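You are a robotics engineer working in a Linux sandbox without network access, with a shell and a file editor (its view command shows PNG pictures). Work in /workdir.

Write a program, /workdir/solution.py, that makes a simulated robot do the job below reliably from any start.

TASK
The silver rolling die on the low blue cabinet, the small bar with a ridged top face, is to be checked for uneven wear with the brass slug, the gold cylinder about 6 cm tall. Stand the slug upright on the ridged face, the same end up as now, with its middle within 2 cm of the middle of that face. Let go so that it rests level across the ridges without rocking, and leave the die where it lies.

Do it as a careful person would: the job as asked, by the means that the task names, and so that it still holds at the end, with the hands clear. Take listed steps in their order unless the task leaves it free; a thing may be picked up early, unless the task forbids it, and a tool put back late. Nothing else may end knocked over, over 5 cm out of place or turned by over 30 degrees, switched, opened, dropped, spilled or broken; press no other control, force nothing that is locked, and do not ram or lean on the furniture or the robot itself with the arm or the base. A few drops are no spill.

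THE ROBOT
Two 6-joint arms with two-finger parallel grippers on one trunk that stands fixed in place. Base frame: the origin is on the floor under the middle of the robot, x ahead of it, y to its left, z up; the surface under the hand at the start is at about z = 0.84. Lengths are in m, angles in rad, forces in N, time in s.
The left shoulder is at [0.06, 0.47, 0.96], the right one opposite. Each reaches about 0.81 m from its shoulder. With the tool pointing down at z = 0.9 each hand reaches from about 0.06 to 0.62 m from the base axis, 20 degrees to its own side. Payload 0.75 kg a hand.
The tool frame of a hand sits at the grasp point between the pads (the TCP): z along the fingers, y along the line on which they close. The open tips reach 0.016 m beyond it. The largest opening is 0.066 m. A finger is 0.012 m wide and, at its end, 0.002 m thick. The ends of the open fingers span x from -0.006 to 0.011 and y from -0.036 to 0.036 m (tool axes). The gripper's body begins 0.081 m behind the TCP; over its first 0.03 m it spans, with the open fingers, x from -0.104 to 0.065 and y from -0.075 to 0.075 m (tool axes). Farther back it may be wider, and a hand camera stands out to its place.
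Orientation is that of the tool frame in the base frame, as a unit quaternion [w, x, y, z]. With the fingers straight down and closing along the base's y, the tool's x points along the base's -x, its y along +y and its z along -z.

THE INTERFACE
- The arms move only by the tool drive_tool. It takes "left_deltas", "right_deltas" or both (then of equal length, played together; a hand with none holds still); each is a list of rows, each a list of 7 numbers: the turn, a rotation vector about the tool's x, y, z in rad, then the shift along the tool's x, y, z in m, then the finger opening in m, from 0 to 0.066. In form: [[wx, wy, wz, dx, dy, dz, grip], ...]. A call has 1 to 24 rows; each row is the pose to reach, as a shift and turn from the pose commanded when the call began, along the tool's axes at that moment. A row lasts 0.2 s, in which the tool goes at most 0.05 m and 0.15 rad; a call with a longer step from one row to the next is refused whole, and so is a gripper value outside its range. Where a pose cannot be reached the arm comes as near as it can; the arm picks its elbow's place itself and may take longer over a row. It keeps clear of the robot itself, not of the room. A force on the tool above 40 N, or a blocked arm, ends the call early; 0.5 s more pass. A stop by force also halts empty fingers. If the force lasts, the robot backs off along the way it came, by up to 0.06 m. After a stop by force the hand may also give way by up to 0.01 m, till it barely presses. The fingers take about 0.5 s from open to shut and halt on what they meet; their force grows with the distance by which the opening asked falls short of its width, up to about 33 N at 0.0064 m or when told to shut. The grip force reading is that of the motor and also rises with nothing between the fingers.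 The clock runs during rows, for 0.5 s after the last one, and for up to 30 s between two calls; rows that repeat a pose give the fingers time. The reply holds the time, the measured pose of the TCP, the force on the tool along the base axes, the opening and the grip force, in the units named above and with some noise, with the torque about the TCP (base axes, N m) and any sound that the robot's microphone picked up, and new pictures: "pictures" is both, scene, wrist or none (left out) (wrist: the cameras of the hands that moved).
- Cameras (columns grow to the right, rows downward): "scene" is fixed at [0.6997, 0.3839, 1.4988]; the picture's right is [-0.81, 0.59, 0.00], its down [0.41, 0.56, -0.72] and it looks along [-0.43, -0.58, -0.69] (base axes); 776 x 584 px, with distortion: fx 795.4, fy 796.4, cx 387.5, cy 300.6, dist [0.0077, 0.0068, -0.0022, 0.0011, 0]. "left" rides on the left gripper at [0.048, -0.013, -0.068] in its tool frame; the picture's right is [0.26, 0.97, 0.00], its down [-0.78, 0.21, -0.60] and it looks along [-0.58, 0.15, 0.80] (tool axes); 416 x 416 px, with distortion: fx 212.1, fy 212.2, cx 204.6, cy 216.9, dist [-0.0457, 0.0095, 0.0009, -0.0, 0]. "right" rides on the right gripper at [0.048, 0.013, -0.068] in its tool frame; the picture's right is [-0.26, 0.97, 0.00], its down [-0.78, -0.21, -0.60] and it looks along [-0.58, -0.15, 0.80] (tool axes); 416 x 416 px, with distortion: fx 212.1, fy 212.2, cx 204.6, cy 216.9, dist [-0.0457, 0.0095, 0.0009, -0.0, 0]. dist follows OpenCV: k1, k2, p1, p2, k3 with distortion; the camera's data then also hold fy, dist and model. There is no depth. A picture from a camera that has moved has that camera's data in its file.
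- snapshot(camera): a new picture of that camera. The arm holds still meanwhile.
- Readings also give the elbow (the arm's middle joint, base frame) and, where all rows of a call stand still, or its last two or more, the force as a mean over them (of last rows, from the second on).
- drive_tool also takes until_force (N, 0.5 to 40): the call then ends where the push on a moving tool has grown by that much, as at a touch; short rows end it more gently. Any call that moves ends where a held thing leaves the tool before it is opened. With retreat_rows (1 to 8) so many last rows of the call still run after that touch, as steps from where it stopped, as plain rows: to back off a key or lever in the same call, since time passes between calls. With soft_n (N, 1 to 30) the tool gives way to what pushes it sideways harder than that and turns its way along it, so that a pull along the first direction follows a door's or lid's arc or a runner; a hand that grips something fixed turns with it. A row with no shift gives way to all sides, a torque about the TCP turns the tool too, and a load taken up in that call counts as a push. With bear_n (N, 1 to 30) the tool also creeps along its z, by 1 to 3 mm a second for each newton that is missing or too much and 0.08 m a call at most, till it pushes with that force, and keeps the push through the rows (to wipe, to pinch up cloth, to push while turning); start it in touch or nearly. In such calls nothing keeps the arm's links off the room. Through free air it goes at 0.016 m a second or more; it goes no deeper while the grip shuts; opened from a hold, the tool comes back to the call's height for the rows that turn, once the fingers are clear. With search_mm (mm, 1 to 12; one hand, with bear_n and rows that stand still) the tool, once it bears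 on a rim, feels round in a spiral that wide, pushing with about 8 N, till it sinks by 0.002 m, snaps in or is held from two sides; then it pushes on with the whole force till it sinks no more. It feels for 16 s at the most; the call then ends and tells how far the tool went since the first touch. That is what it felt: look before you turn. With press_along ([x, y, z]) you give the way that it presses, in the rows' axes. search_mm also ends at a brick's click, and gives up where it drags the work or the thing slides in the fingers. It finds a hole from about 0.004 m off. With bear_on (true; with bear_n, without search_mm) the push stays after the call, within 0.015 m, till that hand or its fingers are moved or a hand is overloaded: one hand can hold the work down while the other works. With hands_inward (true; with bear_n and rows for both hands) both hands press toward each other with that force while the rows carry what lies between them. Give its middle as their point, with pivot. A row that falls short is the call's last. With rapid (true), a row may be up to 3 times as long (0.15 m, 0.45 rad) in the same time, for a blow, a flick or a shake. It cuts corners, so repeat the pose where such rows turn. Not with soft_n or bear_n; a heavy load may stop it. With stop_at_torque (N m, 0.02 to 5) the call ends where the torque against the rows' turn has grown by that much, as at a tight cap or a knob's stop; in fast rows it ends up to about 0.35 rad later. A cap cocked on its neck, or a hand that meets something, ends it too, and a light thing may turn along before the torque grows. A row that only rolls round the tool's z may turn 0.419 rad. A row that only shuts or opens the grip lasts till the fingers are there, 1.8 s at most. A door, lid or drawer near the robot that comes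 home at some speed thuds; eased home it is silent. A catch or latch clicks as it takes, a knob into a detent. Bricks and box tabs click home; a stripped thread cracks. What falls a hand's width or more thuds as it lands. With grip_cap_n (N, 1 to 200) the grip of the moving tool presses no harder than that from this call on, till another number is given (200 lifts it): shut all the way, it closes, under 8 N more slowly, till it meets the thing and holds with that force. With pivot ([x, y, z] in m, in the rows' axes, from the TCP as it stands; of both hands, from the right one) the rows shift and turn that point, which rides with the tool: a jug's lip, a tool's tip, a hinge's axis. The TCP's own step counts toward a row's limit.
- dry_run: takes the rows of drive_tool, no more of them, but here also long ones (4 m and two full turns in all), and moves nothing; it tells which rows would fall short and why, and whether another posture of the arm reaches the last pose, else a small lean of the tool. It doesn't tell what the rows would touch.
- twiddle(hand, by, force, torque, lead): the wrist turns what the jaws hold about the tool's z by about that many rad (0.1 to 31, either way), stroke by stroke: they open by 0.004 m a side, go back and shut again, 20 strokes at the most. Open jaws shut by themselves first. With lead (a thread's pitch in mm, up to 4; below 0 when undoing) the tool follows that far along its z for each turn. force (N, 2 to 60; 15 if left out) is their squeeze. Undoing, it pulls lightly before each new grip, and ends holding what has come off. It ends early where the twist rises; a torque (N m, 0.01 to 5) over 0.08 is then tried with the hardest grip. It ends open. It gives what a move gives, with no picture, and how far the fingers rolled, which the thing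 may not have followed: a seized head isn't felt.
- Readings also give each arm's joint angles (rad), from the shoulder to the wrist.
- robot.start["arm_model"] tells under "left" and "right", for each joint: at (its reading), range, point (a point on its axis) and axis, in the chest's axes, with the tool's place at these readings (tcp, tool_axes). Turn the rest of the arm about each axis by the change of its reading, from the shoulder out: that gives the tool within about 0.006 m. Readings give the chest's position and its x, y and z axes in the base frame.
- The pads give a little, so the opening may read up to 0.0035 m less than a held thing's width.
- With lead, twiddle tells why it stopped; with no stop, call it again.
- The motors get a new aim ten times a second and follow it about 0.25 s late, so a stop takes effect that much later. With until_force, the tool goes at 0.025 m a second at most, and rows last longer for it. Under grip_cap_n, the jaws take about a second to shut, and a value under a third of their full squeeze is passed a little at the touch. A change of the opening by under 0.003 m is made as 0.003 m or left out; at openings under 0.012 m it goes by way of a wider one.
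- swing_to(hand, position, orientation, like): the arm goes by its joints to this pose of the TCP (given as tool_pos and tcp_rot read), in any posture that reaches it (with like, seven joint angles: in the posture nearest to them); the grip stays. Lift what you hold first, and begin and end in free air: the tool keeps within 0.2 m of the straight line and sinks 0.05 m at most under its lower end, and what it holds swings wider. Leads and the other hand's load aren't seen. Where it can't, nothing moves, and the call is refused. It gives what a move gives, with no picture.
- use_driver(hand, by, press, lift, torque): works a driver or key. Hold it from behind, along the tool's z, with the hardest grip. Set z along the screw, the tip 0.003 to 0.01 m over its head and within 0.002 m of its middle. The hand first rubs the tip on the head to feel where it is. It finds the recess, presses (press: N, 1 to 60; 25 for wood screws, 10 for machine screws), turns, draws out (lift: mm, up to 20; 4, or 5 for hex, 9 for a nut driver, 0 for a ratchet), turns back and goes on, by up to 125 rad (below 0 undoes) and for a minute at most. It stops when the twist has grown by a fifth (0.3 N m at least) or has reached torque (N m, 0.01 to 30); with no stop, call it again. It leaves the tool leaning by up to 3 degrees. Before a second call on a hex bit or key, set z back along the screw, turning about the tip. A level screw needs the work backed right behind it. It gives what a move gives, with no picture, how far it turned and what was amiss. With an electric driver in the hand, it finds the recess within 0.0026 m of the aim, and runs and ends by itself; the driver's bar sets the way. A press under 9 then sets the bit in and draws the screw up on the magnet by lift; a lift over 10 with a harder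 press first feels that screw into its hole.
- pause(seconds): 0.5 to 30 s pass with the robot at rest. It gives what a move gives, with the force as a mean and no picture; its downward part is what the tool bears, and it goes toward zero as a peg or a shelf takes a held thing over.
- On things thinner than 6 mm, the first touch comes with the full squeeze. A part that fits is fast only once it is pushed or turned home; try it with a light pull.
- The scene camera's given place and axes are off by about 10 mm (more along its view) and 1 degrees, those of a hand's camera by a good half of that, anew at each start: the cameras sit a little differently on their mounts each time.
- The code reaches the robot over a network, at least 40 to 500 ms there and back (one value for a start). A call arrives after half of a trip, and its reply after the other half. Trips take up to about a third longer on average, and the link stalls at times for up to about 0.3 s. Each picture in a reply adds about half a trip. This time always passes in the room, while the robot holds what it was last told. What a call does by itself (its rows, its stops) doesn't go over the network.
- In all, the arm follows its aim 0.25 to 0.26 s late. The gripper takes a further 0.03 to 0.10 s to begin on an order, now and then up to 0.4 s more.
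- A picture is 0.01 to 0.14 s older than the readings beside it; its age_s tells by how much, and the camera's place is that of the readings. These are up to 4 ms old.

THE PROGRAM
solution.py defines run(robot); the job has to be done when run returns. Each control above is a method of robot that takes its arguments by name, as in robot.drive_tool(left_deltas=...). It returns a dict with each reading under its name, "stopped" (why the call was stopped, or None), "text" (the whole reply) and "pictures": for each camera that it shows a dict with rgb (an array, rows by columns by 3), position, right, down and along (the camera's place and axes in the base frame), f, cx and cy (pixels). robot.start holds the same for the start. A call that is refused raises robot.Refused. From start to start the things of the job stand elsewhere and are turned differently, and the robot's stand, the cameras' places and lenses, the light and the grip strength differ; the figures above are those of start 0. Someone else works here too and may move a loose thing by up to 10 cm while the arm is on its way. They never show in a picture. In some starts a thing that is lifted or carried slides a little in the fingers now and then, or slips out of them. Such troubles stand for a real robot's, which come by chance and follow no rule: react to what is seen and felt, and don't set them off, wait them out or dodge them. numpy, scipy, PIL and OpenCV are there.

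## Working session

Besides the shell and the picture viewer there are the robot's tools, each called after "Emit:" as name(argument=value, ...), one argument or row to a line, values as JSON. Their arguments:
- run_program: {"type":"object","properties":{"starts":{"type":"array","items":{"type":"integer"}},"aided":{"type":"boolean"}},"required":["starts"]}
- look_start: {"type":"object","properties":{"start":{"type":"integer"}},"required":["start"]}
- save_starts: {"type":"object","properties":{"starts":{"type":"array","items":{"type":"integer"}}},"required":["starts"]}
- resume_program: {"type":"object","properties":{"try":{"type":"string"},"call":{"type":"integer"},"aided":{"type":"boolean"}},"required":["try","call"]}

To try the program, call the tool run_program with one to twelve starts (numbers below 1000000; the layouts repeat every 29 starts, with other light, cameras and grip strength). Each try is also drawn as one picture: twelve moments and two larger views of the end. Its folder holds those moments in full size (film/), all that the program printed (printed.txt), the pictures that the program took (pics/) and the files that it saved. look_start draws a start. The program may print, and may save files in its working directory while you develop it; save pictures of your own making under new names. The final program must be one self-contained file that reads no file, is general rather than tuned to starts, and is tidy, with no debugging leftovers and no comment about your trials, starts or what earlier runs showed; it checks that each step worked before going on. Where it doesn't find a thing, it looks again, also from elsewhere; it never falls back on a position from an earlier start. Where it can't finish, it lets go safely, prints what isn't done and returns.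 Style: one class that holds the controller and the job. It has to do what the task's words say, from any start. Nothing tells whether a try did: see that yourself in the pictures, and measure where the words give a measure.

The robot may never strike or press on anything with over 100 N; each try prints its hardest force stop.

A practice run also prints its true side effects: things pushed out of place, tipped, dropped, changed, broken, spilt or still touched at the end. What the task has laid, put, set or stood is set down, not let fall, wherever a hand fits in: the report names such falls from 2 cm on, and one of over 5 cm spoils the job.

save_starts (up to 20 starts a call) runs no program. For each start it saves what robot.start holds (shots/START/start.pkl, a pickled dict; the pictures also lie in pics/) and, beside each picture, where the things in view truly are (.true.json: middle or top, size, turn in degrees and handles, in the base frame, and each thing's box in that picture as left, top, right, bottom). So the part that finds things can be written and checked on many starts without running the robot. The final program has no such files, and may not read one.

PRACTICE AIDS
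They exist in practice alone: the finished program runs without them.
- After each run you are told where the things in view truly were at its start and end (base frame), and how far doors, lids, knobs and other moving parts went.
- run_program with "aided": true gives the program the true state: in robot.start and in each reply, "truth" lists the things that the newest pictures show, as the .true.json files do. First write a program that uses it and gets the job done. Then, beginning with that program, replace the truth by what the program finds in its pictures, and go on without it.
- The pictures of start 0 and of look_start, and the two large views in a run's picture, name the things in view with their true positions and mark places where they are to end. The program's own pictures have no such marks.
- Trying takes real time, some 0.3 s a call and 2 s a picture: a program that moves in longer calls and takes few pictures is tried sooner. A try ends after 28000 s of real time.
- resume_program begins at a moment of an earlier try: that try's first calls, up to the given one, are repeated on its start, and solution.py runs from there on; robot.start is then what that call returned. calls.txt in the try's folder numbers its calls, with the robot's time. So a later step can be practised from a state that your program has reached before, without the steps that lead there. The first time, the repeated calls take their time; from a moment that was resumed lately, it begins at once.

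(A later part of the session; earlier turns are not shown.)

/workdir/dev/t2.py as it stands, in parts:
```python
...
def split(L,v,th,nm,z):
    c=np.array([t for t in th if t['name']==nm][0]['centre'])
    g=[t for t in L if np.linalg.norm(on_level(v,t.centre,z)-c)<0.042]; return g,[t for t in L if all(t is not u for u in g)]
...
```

Emit:
run_program(
  starts=[10,11,12,13,14,15,119],
  aided=true,
)

```text
start 10: the program ran to its end; ended at 194 s after 94 calls; force stops 0; side effects: slug was dropped, not set down; picture: runs/021_start10/film.png
truly, at the start (base frame, m): brass slug middle [0.573, -0.091, 0.87], turned -112.0 degrees; rolling die middle [0.38, 0.023, 0.851], turned -63.0 degrees; M10 screw blank middle [0.385, -0.483, 0.868], turned -90.0 degrees; M10 screw blank middle [0.46, -0.483, 0.868], turned -90.0 degrees; M10 screw blank middle [0.385, -0.427, 0.868], turned -90.0 degrees; parts bin middle [0.46, -0.455, 0.877], turned -90.0 degrees; steel plate middle [0.38, -0.225, 0.847], turned -86.0 degrees; M10 screw blank middle [0.535, -0.483, 0.868], turned -90.0 degrees; M10 screw blank middle [0.46, -0.427, 0.868], turned -90.0 degrees; M10 screw blank middle [0.535, -0.427, 0.868], turned -90.0 degrees
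truly, at the end (base frame, m): brass slug middle [0.522, -0.089, 0.855], turned -58.0 degrees; rolling die middle [0.38, 0.023, 0.851], turned -63.0 degrees; steel plate middle [0.38, -0.225, 0.847], turned -86.0 degrees; steel plate middle [0.541, -0.223, 0.847], turned -84.0 degrees; M10 screw blank middle [0.385, -0.427, 0.868], turned -90.0 degrees; M10 screw blank middle [0.46, -0.427, 0.868], turned -90.0 degrees; M10 screw blank middle [0.535, -0.427, 0.868], turned -90.0 degrees; parts bin middle [0.46, -0.455, 0.877], turned -90.0 degrees; M10 screw blank middle [0.385, -0.483, 0.868], turned -90.0 degrees; M10 screw blank middle [0.46, -0.483, 0.868], turned -90.0 degrees; roller cabinet dies drawer middle [0.468, -0.303, 0.69], slid to 0.0 (shut 0.0, open 0.36); M10 screw blank middle [0.535, -0.483, 0.868], turned -90.0 degrees
truly, parts that move: roller cabinet dies drawer slides from 0 (shut) to 360 (open) mm: 0 at the start, 0 to 0 on the way, 0 at the end; roller cabinet keys drawer slides from 0 (shut) to 360 (open) mm: 0 at the start, 0 to 0 on the way, 0 at the end
FAULT C [-0.2 -1.   0. ] / Starting over: the slug slipped out of the fingers. / Starting over: the slug does not stand upright. / Starting over: the slug does not stand upright. / Starting over: the slug does not stand upright. / Starting over: the slug does not stand upright. / Starting over: the slug does not stand upright. / Starting over: the slug does not stand upright. / Starting over: the slug does not stand upright. / Not done: the slug does not stand on the middle of the die.

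start 11: the program ran to its end; ended at 42 s after 29 calls; force stops 0; side effects: none; picture: runs/021_start11/film.png
truly, at the start (base frame, m): brass slug middle [0.516, 0.068, 0.87], turned -7.0 degrees; rolling die middle [0.414, -0.033, 0.851], turned -67.0 degrees; steel plate middle [0.429, -0.225, 0.847], turned -86.0 degrees; steel plate middle [0.59, -0.223, 0.847], turned -84.0 degrees; M10 screw blank middle [0.435, -0.427, 0.868], turned -90.0 degrees; M10 screw blank middle [0.51, -0.427, 0.868], turned -90.0 degrees; M10 screw blank middle [0.435, -0.483, 0.868], turned -90.0 degrees; parts bin middle [0.51, -0.455, 0.877], turned -90.0 degrees; M10 screw blank middle [0.51, -0.483, 0.868], turned -90.0 degrees; roller cabinet dies drawer middle [0.518, -0.302, 0.69], slid to 0.0 (shut 0.0, open 0.36)
truly, at the end (base frame, m): brass slug middle [0.412, -0.033, 0.892], turned -20.0 degrees; rolling die middle [0.414, -0.033, 0.851], turned -67.0 degrees; M10 screw blank middle [0.435, -0.483, 0.868], turned -90.0 degrees; M10 screw blank middle [0.435, -0.427, 0.868], turned -90.0 degrees; parts bin middle [0.51, -0.455, 0.877], turned -90.0 degrees; M10 screw blank middle [0.51, -0.483, 0.868], turned -90.0 degrees; M10 screw blank middle [0.51, -0.427, 0.868], turned -90.0 degrees; steel plate middle [0.429, -0.225, 0.847], turned -86.0 degrees; M10 screw blank middle [0.585, -0.483, 0.868], turned -90.0 degrees; M10 screw blank middle [0.585, -0.427, 0.868], turned -90.0 degrees; steel plate middle [0.59, -0.223, 0.847], turned -84.0 degrees
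truly, parts that move: roller cabinet dies drawer slides from 0 (shut) to 360 (open) mm: 0 at the start, 0 to 0 on the way, 0 at the end
Done: the slug stands on the die, 1 mm from the middle of its face.

start 12: the program ran to its end; ended at 119 s after 60 calls; force stops 0; side effects: none; picture: runs/021_start12/film.png
truly, at the start (base frame, m): brass slug middle [0.508, -0.049, 0.87], turned 9.0 degrees; rolling die middle [0.33, -0.066, 0.851], turned -118.0 degrees; steel plate middle [0.327, -0.225, 0.847], turned -86.0 degrees; steel plate middle [0.488, -0.223, 0.847], turned -84.0 degrees; M10 screw blank middle [0.385, -0.427, 0.868], turned -90.0 degrees; parts bin middle [0.46, -0.455, 0.877], turned -90.0 degrees; M10 screw blank middle [0.385, -0.483, 0.868], turned -90.0 degrees; M10 screw blank middle [0.46, -0.483, 0.868], turned -90.0 degrees; roller cabinet dies drawer middle [0.468, -0.303, 0.69], slid to 0.0 (shut 0.0, open 0.36)
truly, at the end (base frame, m): brass slug middle [0.329, -0.064, 0.892], turned 14.0 degrees; rolling die middle [0.33, -0.066, 0.851], turned -118.0 degrees; steel plate middle [0.327, -0.225, 0.847], turned -86.0 degrees; steel plate middle [0.488, -0.223, 0.847], turned -84.0 degrees; M10 screw blank middle [0.385, -0.427, 0.868], turned -90.0 degrees; M10 screw blank middle [0.385, -0.483, 0.868], turned -90.0 degrees; parts bin middle [0.46, -0.455, 0.877], turned -90.0 degrees; roller cabinet dies drawer middle [0.468, -0.303, 0.69], slid to 0.0 (shut 0.0, open 0.36)
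truly, parts that move: roller cabinet dies drawer slides from 0 (shut) to 360 (open) mm: 0 at the start, 0 to 0 on the way, 0 at the end; roller cabinet keys drawer slides from 0 (shut) to 360 (open) mm: 0 at the start, 0 to 0 on the way, 0 at the end
FAULT D [0.8 0.6 0. ] / Starting over: the slug slipped out of the fingers. / Done: the slug stands on the die, 2 mm from the middle of its face.

start 13: the program ran to its end; ended at 78 s after 53 calls; force stops 0; side effects: none; picture: runs/021_start13/film.png
truly, at the start (base frame, m): brass slug middle [0.536, -0.148, 0.87], turned 86.0 degrees; rolling die middle [0.384, -0.069, 0.851], turned -46.0 degrees; steel plate middle [0.413, -0.238, 0.847], turned -86.0 degrees; steel plate middle [0.574, -0.236, 0.847], turned -84.0 degrees; M10 screw blank middle [0.385, -0.477, 0.868], turned -90.0 degrees; M10 screw blank middle [0.46, -0.477, 0.868], turned -90.0 degrees; parts bin middle [0.46, -0.505, 0.877], turned -90.0 degrees; M10 screw blank middle [0.385, -0.533, 0.868], turned -90.0 degrees
truly, at the end (base frame, m): brass slug middle [0.388, -0.068, 0.892], turned 101.0 degrees; rolling die middle [0.384, -0.069, 0.851], turned -46.0 degrees; steel plate middle [0.413, -0.238, 0.847], turned -86.0 degrees; steel plate middle [0.574, -0.236, 0.847], turned -84.0 degrees; M10 screw blank middle [0.385, -0.477, 0.868], turned -90.0 degrees; M10 screw blank middle [0.46, -0.477, 0.868], turned -90.0 degrees; roller cabinet dies drawer middle [0.468, -0.352, 0.69], slid to 0.0 (shut 0.0, open 0.36); parts bin middle [0.46, -0.505, 0.877], turned -90.0 degrees
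truly, parts that move: roller cabinet dies drawer slides from 0 (shut) to 360 (open) mm: 0 at the start, 0 to 0 on the way, 0 at the end; roller cabinet keys drawer slides from 0 (shut) to 360 (open) mm: 0 at the start, 0 to 0 on the way, 0 at the end
FAULT E [-0.1  1.   0. ] / Starting over: the slug stands 25 mm off the middle. / Done: the slug stands on the die, 5 mm from the middle of its face.

start 14: the program ran to its end; ended at 98 s after 54 calls; force stops 0; side effects: none; picture: runs/021_start14/film.png
truly, at the start (base frame, m): brass slug middle [0.42, -0.208, 0.87], turned -150.0 degrees; rolling die middle [0.332, -0.19, 0.851], turned 80.0 degrees; M10 screw blank middle [0.385, -0.477, 0.868], turned -90.0 degrees; steel plate middle [0.413, -0.31, 0.847], turned -86.0 degrees; M10 screw blank middle [0.385, -0.533, 0.868], turned -90.0 degrees; M10 screw blank middle [0.46, -0.477, 0.868], turned -90.0 degrees; parts bin middle [0.46, -0.505, 0.877], turned -90.0 degrees; M10 screw blank middle [0.46, -0.533, 0.868], turned -90.0 degrees; M10 screw blank middle [0.535, -0.477, 0.868], turned -90.0 degrees; M10 screw blank middle [0.535, -0.533, 0.868], turned -90.0 degrees; steel plate middle [0.574, -0.309, 0.847], turned -84.0 degrees
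truly, at the end (base frame, m): brass slug middle [0.332, -0.19, 0.892], turned -142.0 degrees; rolling die middle [0.332, -0.19, 0.851], turned 79.0 degrees; steel plate middle [0.413, -0.31, 0.847], turned -86.0 degrees; M10 screw blank middle [0.385, -0.477, 0.868], turned -90.0 degrees; M10 screw blank middle [0.46, -0.477, 0.868], turned -90.0 degrees; M10 screw blank middle [0.385, -0.533, 0.868], turned -90.0 degrees; parts bin middle [0.46, -0.505, 0.877], turned -90.0 degrees; steel plate middle [0.574, -0.309, 0.847], turned -84.0 degrees; M10 screw blank middle [0.46, -0.533, 0.868], turned -90.0 degrees; M10 screw blank middle [0.535, -0.477, 0.868], turned -90.0 degrees; roller cabinet dies drawer middle [0.468, -0.352, 0.69], slid to 0.0 (shut 0.0, open 0.36); M10 screw blank middle [0.535, -0.533, 0.868], turned -90.0 degrees
truly, parts that move: roller cabinet dies drawer slides from 0 (shut) to 360 (open) mm: 0 at the start, 0 to 0 on the way, 0 at the end
FAULT F [1.  0.1 0. ] / Starting over: the slug stands 29 mm off the middle. / Done: the slug stands on the die, 1 mm from the middle of its face.

start 15: the program ran to its end; ended at 42 s after 26 calls; force stops 0; side effects: none; picture: runs/021_start15/film.png
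truly, at the start (base frame, m): brass slug middle [0.566, -0.128, 0.87], turned 160.0 degrees; rolling die middle [0.377, 0.036, 0.851], turned -159.0 degrees; M10 screw blank middle [0.385, -0.377, 0.868], turned -90.0 degrees; steel plate middle [0.475, -0.175, 0.847], turned -86.0 degrees; M10 screw blank middle [0.46, -0.377, 0.868], turned -90.0 degrees; parts bin middle [0.46, -0.405, 0.877], turned -90.0 degrees; M10 screw blank middle [0.385, -0.433, 0.868], turned -90.0 degrees; M10 screw blank middle [0.46, -0.433, 0.868], turned -90.0 degrees; M10 screw blank middle [0.535, -0.377, 0.868], turned -90.0 degrees; M10 screw blank middle [0.535, -0.433, 0.868], turned -90.0 degrees; steel plate middle [0.636, -0.173, 0.847], turned -84.0 degrees; roller cabinet dies drawer middle [0.468, -0.253, 0.69], slid to 0.0 (shut 0.0, open 0.36)
truly, at the end (base frame, m): brass slug middle [0.379, 0.042, 0.892], turned -176.0 degrees; rolling die middle [0.377, 0.036, 0.851], turned -159.0 degrees; steel plate middle [0.475, -0.175, 0.847], turned -86.0 degrees; M10 screw blank middle [0.385, -0.377, 0.868], turned -90.0 degrees; steel plate middle [0.636, -0.173, 0.847], turned -84.0 degrees; M10 screw blank middle [0.46, -0.377, 0.868], turned -90.0 degrees; parts bin middle [0.46, -0.405, 0.877], turned -90.0 degrees; M10 screw blank middle [0.385, -0.433, 0.868], turned -90.0 degrees; M10 screw blank middle [0.535, -0.377, 0.868], turned -90.0 degrees; M10 screw blank middle [0.46, -0.433, 0.868], turned -90.0 degrees
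truly, parts that move: roller cabinet dies drawer slides from 0 (shut) to 360 (open) mm: 0 at the start, 0 to 0 on the way, 0 at the end; roller cabinet keys drawer slides from 0 (shut) to 360 (open) mm: 0 at the start, 0 to 0 on the way, 0 at the end
Done: the slug stands on the die, 7 mm from the middle of its face.

start 119: the program ran to its end; ended at 95 s after 58 calls; force stops 0; side effects: none; picture: runs/021_start119/film.png
truly, at the start (base frame, m): brass slug middle [0.634, -0.057, 0.87], turned 7.0 degrees; rolling die middle [0.602, 0.056, 0.851], turned 42.0 degrees; M10 screw blank middle [0.385, -0.433, 0.868], turned -90.0 degrees; M10 screw blank middle [0.46, -0.433, 0.868], turned -90.0 degrees; parts bin middle [0.46, -0.405, 0.877], turned -90.0 degrees; M10 screw blank middle [0.385, -0.377, 0.868], turned -90.0 degrees; M10 screw blank middle [0.535, -0.433, 0.868], turned -90.0 degrees; M10 screw blank middle [0.46, -0.377, 0.868], turned -90.0 degrees; M10 screw blank middle [0.535, -0.377, 0.868], turned -90.0 degrees; steel plate middle [0.549, -0.175, 0.847], turned -86.0 degrees
truly, at the end (base frame, m): brass slug middle [0.603, 0.053, 0.892], turned 37.0 degrees; rolling die middle [0.602, 0.056, 0.851], turned 42.0 degrees; M10 screw blank middle [0.385, -0.433, 0.868], turned -90.0 degrees; M10 screw blank middle [0.385, -0.377, 0.868], turned -90.0 degrees; M10 screw blank middle [0.46, -0.433, 0.868], turned -90.0 degrees; parts bin middle [0.46, -0.405, 0.877], turned -90.0 degrees; M10 screw blank middle [0.46, -0.377, 0.868], turned -90.0 degrees; M10 screw blank middle [0.535, -0.433, 0.868], turned -90.0 degrees; steel plate middle [0.549, -0.175, 0.847], turned -86.0 degrees; M10 screw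 blank middle [0.535, -0.377, 0.868], turned -90.0 degrees; steel plate middle [0.71, -0.173, 0.847], turned -84.0 degrees
truly, parts that move: roller cabinet dies drawer slides from 0 (shut) to 360 (open) mm: 0 at the start, 0 to 0 on the way, 0 at the end; roller cabinet keys drawer slides from 0 (shut) to 360 (open) mm: 0 at the start, 0 to 0 on the way, 0 at the end
Done: the slug stands on the die, 4 mm from the middle of its face.
```

```bash
cd /workdir; cat > dev/t40.py <<'E'
import os,re,numpy as np
n=0
for run in sorted(os.listdir('runs')):
    p=f'runs/{run}/out.txt'
    if not os.path.exists(p) or run[:3] in('015',) : continue
    txt=open(p).read()
    if 'FAULT' in txt: continue
    n+=1
    H=[];jump=0
    for l in txt.split('\n'):
        m=re.match(r'\s+saw slug .*score [\d.]+ \[(.*)\]',l)
        if m: H.append(np.array(m.group(1).split(),float))
        elif 'let_go' in l:
            H.append(None)
    for a,b in zip(H,H[1:]):
        if a is not None and b is not None: jump=max(jump,np.linalg.norm(a-b))
    S=[np.array(m.split(),float) for m in re.findall(r'saw slug \[([^\]]*)\]',txt)][:3]
    D=[np.array(m.split(),float) for m in re.findall(r'saw die \[([^\]]*)\]',txt)]
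    ds=max([np.linalg.norm((a-b)[:2]) for a,b in zip(S,S[1:])],default=0)
    dd=max([np.linalg.norm((a-b)[:2]) for a,b in zip(D,D[1:])],default=0)
    if jump>4 or ds>40 or dd>40: print(run,'held jump %.1f slug %.0f die %.0f'%(jump,ds,dd))
print(n)
E
python dev/t40.py; python -m pyflakes dev/job.py 2>&1 | head; awk 'length>120' dev/job.py; grep -n "out of reach\|glide" runs/021_start119/out.txt | head; grep -v '^#\|^ ' runs/021_start119/out.txt
```

```text
012_start104 held jump 2.1 slug 12 die 118
012_start107 held jump 0.4 slug 35 die 40
012_start111 held jump 0.5 slug 70 die 64
016_start120945 held jump 0.8 slug 38 die 55
016_start7777 held jump 0.5 slug 0 die 194
017_start111 held jump 0.6 slug 62 die 63
017_start120945 held jump 1.0 slug 37 die 55
019_start120 held jump 5.2 slug 19 die 14
020_start244152 held jump 4.4 slug 18 die 14
103
python3.13: No module named pyflakes
Done: the slug stands on the die, 4 mm from the middle of its face.
```

View /workdir/runs/021_start119/film.png

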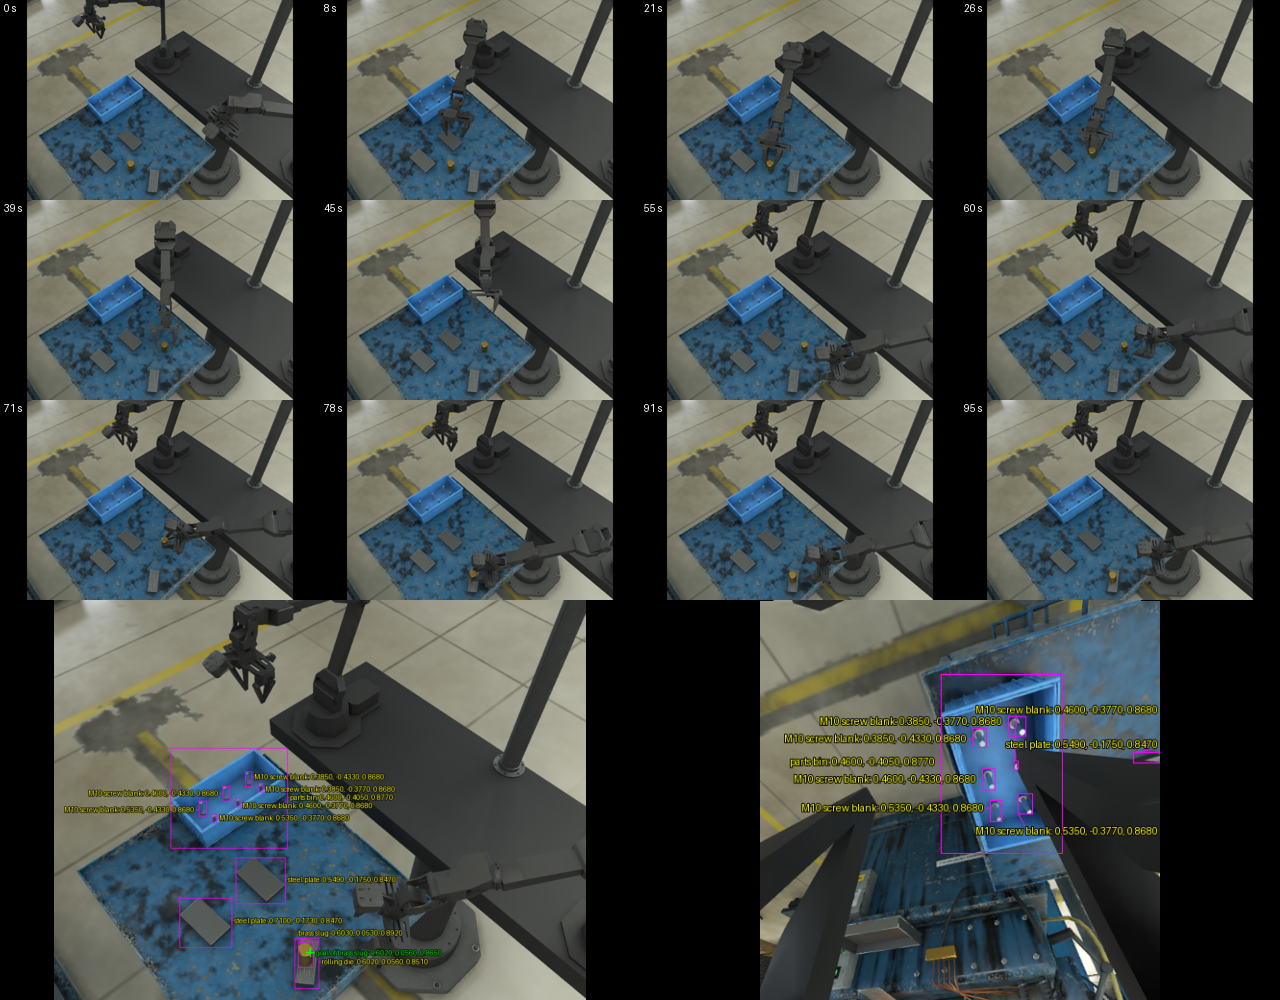

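```bash
cd /workdir; cp dev/job.py solution.py; python - <<'E'
import ast,re,pickle,os
src=open('solution.py').read(); t=ast.parse(src)
names=[n.name for n in ast.walk(t) if isinstance(n,(ast.FunctionDef,ast.ClassDef))]
names+=[x.id for n in t.body if isinstance(n,ast.Assign) for tg in n.targets for x in ast.walk(tg) if isinstance(x,ast.Name)]
names+=list({n.attr for n in ast.walk(t) if isinstance(n,ast.Attribute) and isinstance(n.ctx,ast.Store)})
print('once:',[n for n in names if len(re.findall(r'\b'+n+r'\b',src))<2])
for f in ast.walk(t):
    if isinstance(f,ast.FunctionDef):
        st={x.id for x in ast.walk(f) if isinstance(x,ast.Name) and isinstance(x.ctx,ast.Store)}|{a.arg for a in f.args.args}
        ld={x.id for x in ast.walk(f) if isinstance(x,ast.Name) and isinstance(x.ctx,ast.Load)}
        if st-ld-{'_','self'}: print(f.name,st-ld)
for run in sorted(os.listdir('runs')):
    if run[:3] in('019','020','021'):
        L=pickle.load(open(f'runs/{run}/log.pkl','rb'))
        k=[(i,e['tag']) for i,e in enumerate(L) if 'out of reach' in e['reply'].get('text','')]
        if k: print(run,k)
import random
random.seed(20251226)
used=set(range(40))|set(range(104,126))
lay=list(range(29)); random.shuffle(lay)
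out=[]
for l in lay:
    n=random.randrange(2000,34000)*29+l; out.append(n)
print(out)
E
grep -n "open(\|pickle\|truth\|import" solution.py
```

```text
once: ['__init__']
019_start117 [(16, 'centre_over_die.carry.move')]
021_start119 [(18, 'put_on_table.set_down.move'), (25, 'put_on_table.let_go.move'), (26, 'put_on_table.let_go.move')]
[86868, 963639, 69053, 548917, 204089, 771671, 138495, 791346, 362097, 123170, 142653, 184495, 762402, 116913, 268201, 103054, 479028, 782419, 550895, 517215, 286921, 415346, 960788, 540318, 352053, 476988, 584815, 86577, 605303]
8:import itertools
9:from types import SimpleNamespace
11:import cv2
12:import numpy as np
13:from scipy import ndimage
14:from scipy.spatial.transform import Rotation
```

Emit:
run_program(
  starts=[86868,963639,69053,548917,204089,771671,138495,791346,362097,123170],
  aided=false,
)

```text
start 86868: the program ran to its end; ended at 44 s after 26 calls; force stops 0; side effects: none; picture: runs/022_start86868/film.png
truly, at the start (base frame, m): brass slug middle [0.536, -0.148, 0.87], turned 86.0 degrees; rolling die middle [0.384, -0.069, 0.851], turned -46.0 degrees; steel plate middle [0.413, -0.238, 0.847], turned -86.0 degrees; M10 screw blank middle [0.385, -0.477, 0.868], turned -90.0 degrees; steel plate middle [0.574, -0.236, 0.847], turned -84.0 degrees; M10 screw blank middle [0.46, -0.477, 0.868], turned -90.0 degrees; M10 screw blank middle [0.385, -0.533, 0.868], turned -90.0 degrees; parts bin middle [0.46, -0.505, 0.877], turned -90.0 degrees; M10 screw blank middle [0.535, -0.477, 0.868], turned -90.0 degrees; M10 screw blank middle [0.46, -0.533, 0.868], turned -90.0 degrees
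truly, at the end (base frame, m): brass slug middle [0.386, -0.067, 0.892], turned 103.0 degrees; rolling die middle [0.384, -0.069, 0.851], turned -46.0 degrees; steel plate middle [0.413, -0.238, 0.847], turned -86.0 degrees; steel plate middle [0.574, -0.236, 0.847], turned -84.0 degrees; M10 screw blank middle [0.385, -0.477, 0.868], turned -90.0 degrees; M10 screw blank middle [0.46, -0.477, 0.868], turned -90.0 degrees; roller cabinet dies drawer middle [0.468, -0.353, 0.69], slid to 0.0 (shut 0.0, open 0.36); parts bin middle [0.46, -0.505, 0.877], turned -90.0 degrees; M10 screw blank middle [0.385, -0.533, 0.868], turned -90.0 degrees; M10 screw blank middle [0.535, -0.477, 0.868], turned -90.0 degrees; M10 screw blank middle [0.46, -0.533, 0.868], turned -90.0 degrees
truly, parts that move: roller cabinet dies drawer slides from 0 (shut) to 360 (open) mm: 0 at the start, 0 to 0 on the way, 0 at the end; roller cabinet keys drawer slides from 0 (shut) to 360 (open) mm: 0 at the start, 0 to 0 on the way, 0 at the end
Done: the slug stands on the die, 3 mm from the middle of its face.

start 963639: the program ran to its end; ended at 42 s after 29 calls; force stops 0; side effects: none; picture: runs/022_start963639/film.png
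truly, at the start (base frame, m): brass slug middle [0.615, -0.116, 0.87], turned -107.0 degrees; rolling die middle [0.48, -0.104, 0.851], turned -56.0 degrees; steel plate middle [0.524, -0.275, 0.847], turned -86.0 degrees; M10 screw blank middle [0.385, -0.477, 0.868], turned -90.0 degrees; M10 screw blank middle [0.385, -0.533, 0.868], turned -90.0 degrees; parts bin middle [0.46, -0.505, 0.877], turned -90.0 degrees
truly, at the end (base frame, m): brass slug middle [0.481, -0.103, 0.892], turned -91.0 degrees; rolling die middle [0.48, -0.104, 0.851], turned -56.0 degrees; steel plate middle [0.524, -0.275, 0.847], turned -86.0 degrees; steel plate middle [0.685, -0.273, 0.847], turned -84.0 degrees; parts bin middle [0.46, -0.505, 0.877], turned -90.0 degrees
truly, parts that move: roller cabinet dies drawer slides from 0 (shut) to 360 (open) mm: 0 at the start, 0 to 0 on the way, 0 at the end
Done: the slug stands on the die, 3 mm from the middle of its face.

start 69053: the program ran to its end; ended at 80 s after 52 calls; force stops 0; side effects: none; picture: runs/022_start69053/film.png
truly, at the start (base frame, m): brass slug middle [0.644, 0.06, 0.87], turned -7.0 degrees; rolling die middle [0.537, -0.034, 0.851], turned 60.0 degrees; steel plate middle [0.505, -0.225, 0.847], turned -86.0 degrees; parts bin middle [0.41, -0.455, 0.877], turned -90.0 degrees; steel plate middle [0.666, -0.223, 0.847], turned -84.0 degrees; roller cabinet dies drawer middle [0.418, -0.303, 0.69], slid to 0.0 (shut 0.0, open 0.36); M10 screw blank middle [0.335, -0.483, 0.868], turned -90.0 degrees; M10 screw blank middle [0.41, -0.483, 0.868], turned -90.0 degrees; M10 screw blank middle [0.485, -0.483, 0.868], turned -90.0 degrees
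truly, at the end (base frame, m): brass slug middle [0.542, -0.034, 0.892], turned -16.0 degrees; rolling die middle [0.537, -0.034, 0.851], turned 60.0 degrees; steel plate middle [0.505, -0.225, 0.847], turned -86.0 degrees; steel plate middle [0.666, -0.223, 0.847], turned -84.0 degrees; parts bin middle [0.41, -0.455, 0.877], turned -90.0 degrees; M10 screw blank middle [0.485, -0.483, 0.868], turned -90.0 degrees; M10 screw blank middle [0.41, -0.483, 0.868], turned -90.0 degrees; M10 screw blank middle [0.335, -0.483, 0.868], turned -90.0 degrees
truly, parts that move: roller cabinet dies drawer slides from 0 (shut) to 360 (open) mm: 0 at the start, 0 to 0 on the way, 0 at the end
Done: the slug stands on the die, 7 mm from the middle of its face.

start 548917: the program ran to its end; ended at 46 s after 29 calls; force stops 0; side effects: none; picture: runs/022_start548917/film.png
truly, at the start (base frame, m): brass slug middle [0.695, -0.132, 0.87], turned -125.0 degrees; rolling die middle [0.474, -0.034, 0.851], turned -175.0 degrees; steel plate middle [0.508, -0.225, 0.847], turned -86.0 degrees; M10 screw blank middle [0.385, -0.427, 0.868], turned -90.0 degrees; parts bin middle [0.46, -0.455, 0.877], turned -90.0 degrees; M10 screw blank middle [0.385, -0.483, 0.868], turned -90.0 degrees; M10 screw blank middle [0.46, -0.483, 0.868], turned -90.0 degrees; steel plate middle [0.669, -0.223, 0.847], turned -84.0 degrees; roller cabinet dies drawer middle [0.468, -0.303, 0.69], slid to 0.0 (shut 0.0, open 0.36)
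truly, at the end (base frame, m): brass slug middle [0.468, -0.032, 0.892], turned -104.0 degrees; rolling die middle [0.474, -0.034, 0.851], turned -175.0 degrees; steel plate middle [0.508, -0.225, 0.847], turned -86.0 degrees; steel plate middle [0.669, -0.223, 0.847], turned -84.0 degrees; parts bin middle [0.46, -0.455, 0.877], turned -90.0 degrees
truly, parts that move: roller cabinet dies drawer slides from 0 (shut) to 360 (open) mm: 0 at the start, 0 to 0 on the way, 0 at the end
Done: the slug stands on the die, 6 mm from the middle of its face.

start 204089: the program ran to its end; ended at 42 s after 27 calls; force stops 0; side effects: none; picture: runs/022_start204089/film.png
truly, at the start (base frame, m): brass slug middle [0.564, 0.118, 0.87], turned 65.0 degrees; rolling die middle [0.445, 0.051, 0.851], turned -14.0 degrees; steel plate middle [0.446, -0.175, 0.847], turned -86.0 degrees; M10 screw blank middle [0.385, -0.377, 0.868], turned -90.0 degrees; steel plate middle [0.607, -0.173, 0.847], turned -84.0 degrees; M10 screw blank middle [0.46, -0.377, 0.868], turned -90.0 degrees; M10 screw blank middle [0.385, -0.433, 0.868], turned -90.0 degrees; parts bin middle [0.46, -0.405, 0.877], turned -90.0 degrees
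truly, at the end (base frame, m): brass slug middle [0.449, 0.048, 0.892], turned 55.0 degrees; rolling die middle [0.445, 0.051, 0.851], turned -15.0 degrees; M10 screw blank middle [0.385, -0.433, 0.868], turned -90.0 degrees; M10 screw blank middle [0.385, -0.377, 0.868], turned -90.0 degrees; M10 screw blank middle [0.46, -0.433, 0.868], turned -90.0 degrees; parts bin middle [0.46, -0.405, 0.877], turned -90.0 degrees; M10 screw blank middle [0.46, -0.377, 0.868], turned -90.0 degrees; M10 screw blank middle [0.535, -0.433, 0.868], turned -90.0 degrees; steel plate middle [0.446, -0.175, 0.847], turned -86.0 degrees; M10 screw blank middle [0.535, -0.377, 0.868], turned -90.0 degrees; steel plate middle [0.607, -0.173, 0.847], turned -84.0 degrees
truly, parts that move: roller cabinet dies drawer slides from 0 (shut) to 360 (open) mm: 0 at the start, 0 to 0 on the way, 0 at the end
Done: the slug stands on the die, 6 mm from the middle of its face.

start 771671: the program ran to its end; ended at 51 s after 28 calls; force stops 0; side effects: none; picture: runs/022_start771671/film.png
truly, at the start (base frame, m): brass slug middle [0.573, -0.091, 0.87], turned -112.0 degrees; rolling die middle [0.38, 0.023, 0.851], turned -63.0 degrees; steel plate middle [0.38, -0.225, 0.847], turned -86.0 degrees; steel plate middle [0.541, -0.223, 0.847], turned -84.0 degrees; M10 screw blank middle [0.385, -0.427, 0.868], turned -90.0 degrees; M10 screw blank middle [0.46, -0.427, 0.868], turned -90.0 degrees; parts bin middle [0.46, -0.455, 0.877], turned -90.0 degrees; M10 screw blank middle [0.385, -0.483, 0.868], turned -90.0 degrees; M10 screw blank middle [0.46, -0.483, 0.868], turned -90.0 degrees; roller cabinet dies drawer middle [0.468, -0.303, 0.69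], slid to 0.0 (shut 0.0, open 0.36)
truly, at the end (base frame, m): brass slug middle [0.38, 0.024, 0.892], turned -89.0 degrees; rolling die middle [0.38, 0.023, 0.851], turned -63.0 degrees; steel plate middle [0.38, -0.225, 0.847], turned -86.0 degrees; steel plate middle [0.541, -0.223, 0.847], turned -84.0 degrees; parts bin middle [0.46, -0.455, 0.877], turned -90.0 degrees
truly, parts that move: roller cabinet dies drawer slides from 0 (shut) to 360 (open) mm: 0 at the start, 0 to 0 on the way, 0 at the end; roller cabinet keys drawer slides from 0 (shut) to 360 (open) mm: 0 at the start, 0 to 0 on the way, 0 at the end
Done: the slug stands on the die, 2 mm from the middle of its face.

start 138495: the program ran to its end; ended at 59 s after 34 calls; force stops 0; side effects: none; picture: runs/022_start138495/film.png
truly, at the start (base frame, m): brass slug middle [0.535, 0.117, 0.87], turned -14.0 degrees; rolling die middle [0.413, -0.065, 0.851], turned 154.0 degrees; steel plate middle [0.39, -0.175, 0.847], turned -86.0 degrees; steel plate middle [0.551, -0.173, 0.847], turned -84.0 degrees; M10 screw blank middle [0.435, -0.433, 0.868], turned -90.0 degrees; parts bin middle [0.51, -0.405, 0.877], turned -90.0 degrees
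truly, at the end (base frame, m): brass slug middle [0.415, -0.066, 0.892], turned -35.0 degrees; rolling die middle [0.413, -0.065, 0.851], turned 154.0 degrees; steel plate middle [0.39, -0.175, 0.847], turned -86.0 degrees; M10 screw blank middle [0.435, -0.433, 0.868], turned -90.0 degrees; steel plate middle [0.551, -0.173, 0.847], turned -84.0 degrees; M10 screw blank middle [0.51, -0.433, 0.868], turned -90.0 degrees; parts bin middle [0.51, -0.405, 0.877], turned -90.0 degrees; M10 screw blank middle [0.51, -0.377, 0.868], turned -90.0 degrees; M10 screw blank middle [0.585, -0.433, 0.868], turned -90.0 degrees; M10 screw blank middle [0.585, -0.377, 0.868], turned -90.0 degrees; roller cabinet dies drawer middle [0.518, -0.253, 0.69], slid to 0.0 (shut 0.0, open 0.36)
truly, parts that move: roller cabinet dies drawer slides from 0 (shut) to 360 (open) mm: 0 at the start, 0 to 0 on the way, 0 at the end; roller cabinet keys drawer slides from 0 (shut) to 360 (open) mm: 0 at the start, 0 to 0 on the way, 0 at the end
Done: the slug stands on the die, 4 mm from the middle of its face.

start 791346: the program ran to its end; ended at 58 s after 32 calls; force stops 0; side effects: none; picture: runs/022_start791346/film.png
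truly, at the start (base frame, m): brass slug middle [0.569, -0.008, 0.87], turned -97.0 degrees; rolling die middle [0.492, -0.082, 0.851], turned 79.0 degrees; steel plate middle [0.413, -0.204, 0.847], turned -86.0 degrees; steel plate middle [0.574, -0.202, 0.847], turned -84.0 degrees; parts bin middle [0.46, -0.505, 0.877], turned -90.0 degrees; roller cabinet dies drawer middle [0.468, -0.352, 0.69], slid to 0.0 (shut 0.0, open 0.36)
truly, at the end (base frame, m): brass slug middle [0.493, -0.083, 0.892], turned -94.0 degrees; rolling die middle [0.492, -0.082, 0.851], turned 79.0 degrees; steel plate middle [0.413, -0.204, 0.847], turned -86.0 degrees; steel plate middle [0.574, -0.202, 0.847], turned -84.0 degrees; roller cabinet dies drawer middle [0.468, -0.352, 0.69], slid to 0.0 (shut 0.0, open 0.36)
truly, parts that move: roller cabinet dies drawer slides from 0 (shut) to 360 (open) mm: 0 at the start, 0 to 0 on the way, 0 at the end
Done: the slug stands on the die, 2 mm from the middle of its face.

start 362097: the program ran to its end; ended at 98 s after 57 calls; force stops 0; side effects: none; picture: runs/022_start362097/film.png
truly, at the start (base frame, m): brass slug middle [0.634, -0.057, 0.87], turned 7.0 degrees; rolling die middle [0.602, 0.056, 0.851], turned 42.0 degrees; M10 screw blank middle [0.385, -0.433, 0.868], turned -90.0 degrees; M10 screw blank middle [0.46, -0.433, 0.868], turned -90.0 degrees; parts bin middle [0.46, -0.405, 0.877], turned -90.0 degrees; M10 screw blank middle [0.385, -0.377, 0.868], turned -90.0 degrees; M10 screw blank middle [0.535, -0.433, 0.868], turned -90.0 degrees; M10 screw blank middle [0.46, -0.377, 0.868], turned -90.0 degrees; M10 screw blank middle [0.535, -0.377, 0.868], turned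 -90.0 degrees
truly, at the end (base frame, m): brass slug middle [0.604, 0.056, 0.892], turned 40.0 degrees; rolling die middle [0.602, 0.056, 0.851], turned 42.0 degrees; M10 screw blank middle [0.385, -0.433, 0.868], turned -90.0 degrees; M10 screw blank middle [0.385, -0.377, 0.868], turned -90.0 degrees; M10 screw blank middle [0.46, -0.433, 0.868], turned -90.0 degrees; parts bin middle [0.46, -0.405, 0.877], turned -90.0 degrees; M10 screw blank middle [0.46, -0.377, 0.868], turned -90.0 degrees; steel plate middle [0.549, -0.175, 0.847], turned -86.0 degrees; M10 screw blank middle [0.535, -0.433, 0.868], turned -90.0 degrees; M10 screw blank middle [0.535, -0.377, 0.868], turned -90.0 degrees; steel plate middle [0.71, -0.173, 0.847], turned -84.0 degrees
truly, parts that move: roller cabinet dies drawer slides from 0 (shut) to 360 (open) mm: 0 at the start, 0 to 0 on the way, 0 at the end; roller cabinet keys drawer slides from 0 (shut) to 360 (open) mm: 0 at the start, 0 to 0 on the way, 0 at the end
Done: the slug stands on the die, 3 mm from the middle of its face.

start 123170: the program ran to its end; ended at 50 s after 30 calls; force stops 0; side effects: none; picture: runs/022_start123170/film.png
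truly, at the start (base frame, m): brass slug middle [0.555, -0.162, 0.87], turned 158.0 degrees; rolling die middle [0.495, -0.03, 0.851], turned 58.0 degrees; M10 screw blank middle [0.335, -0.533, 0.868], turned -90.0 degrees; M10 screw blank middle [0.41, -0.533, 0.868], turned -90.0 degrees; parts bin middle [0.41, -0.505, 0.877], turned -90.0 degrees; M10 screw blank middle [0.335, -0.477, 0.868], turned -90.0 degrees; M10 screw blank middle [0.485, -0.533, 0.868], turned -90.0 degrees; M10 screw blank middle [0.41, -0.477, 0.868], turned -90.0 degrees; M10 screw blank middle [0.485, -0.477, 0.868], turned -90.0 degrees
truly, at the end (base frame, m): brass slug middle [0.498, -0.029, 0.892], turned 170.0 degrees; rolling die middle [0.495, -0.03, 0.851], turned 58.0 degrees; steel plate middle [0.478, -0.275, 0.847], turned -86.0 degrees; steel plate middle [0.639, -0.273, 0.847], turned -84.0 degrees; M10 screw blank middle [0.41, -0.477, 0.868], turned -90.0 degrees; M10 screw blank middle [0.485, -0.477, 0.868], turned -90.0 degrees; M10 screw blank middle [0.335, -0.477, 0.868], turned -90.0 degrees; parts bin middle [0.41, -0.505, 0.877], turned -90.0 degrees; M10 screw blank middle [0.41, -0.533, 0.868], turned -90.0 degrees
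truly, parts that move: roller cabinet dies drawer slides from 0 (shut) to 360 (open) mm: 0 at the start, 0 to 0 on the way, 0 at the end; roller cabinet keys drawer slides from 0 (shut) to 360 (open) mm: 0 at the start, 0 to 0 on the way, 0 at the end
Done: the slug stands on the die, 3 mm from the middle of its face.
```

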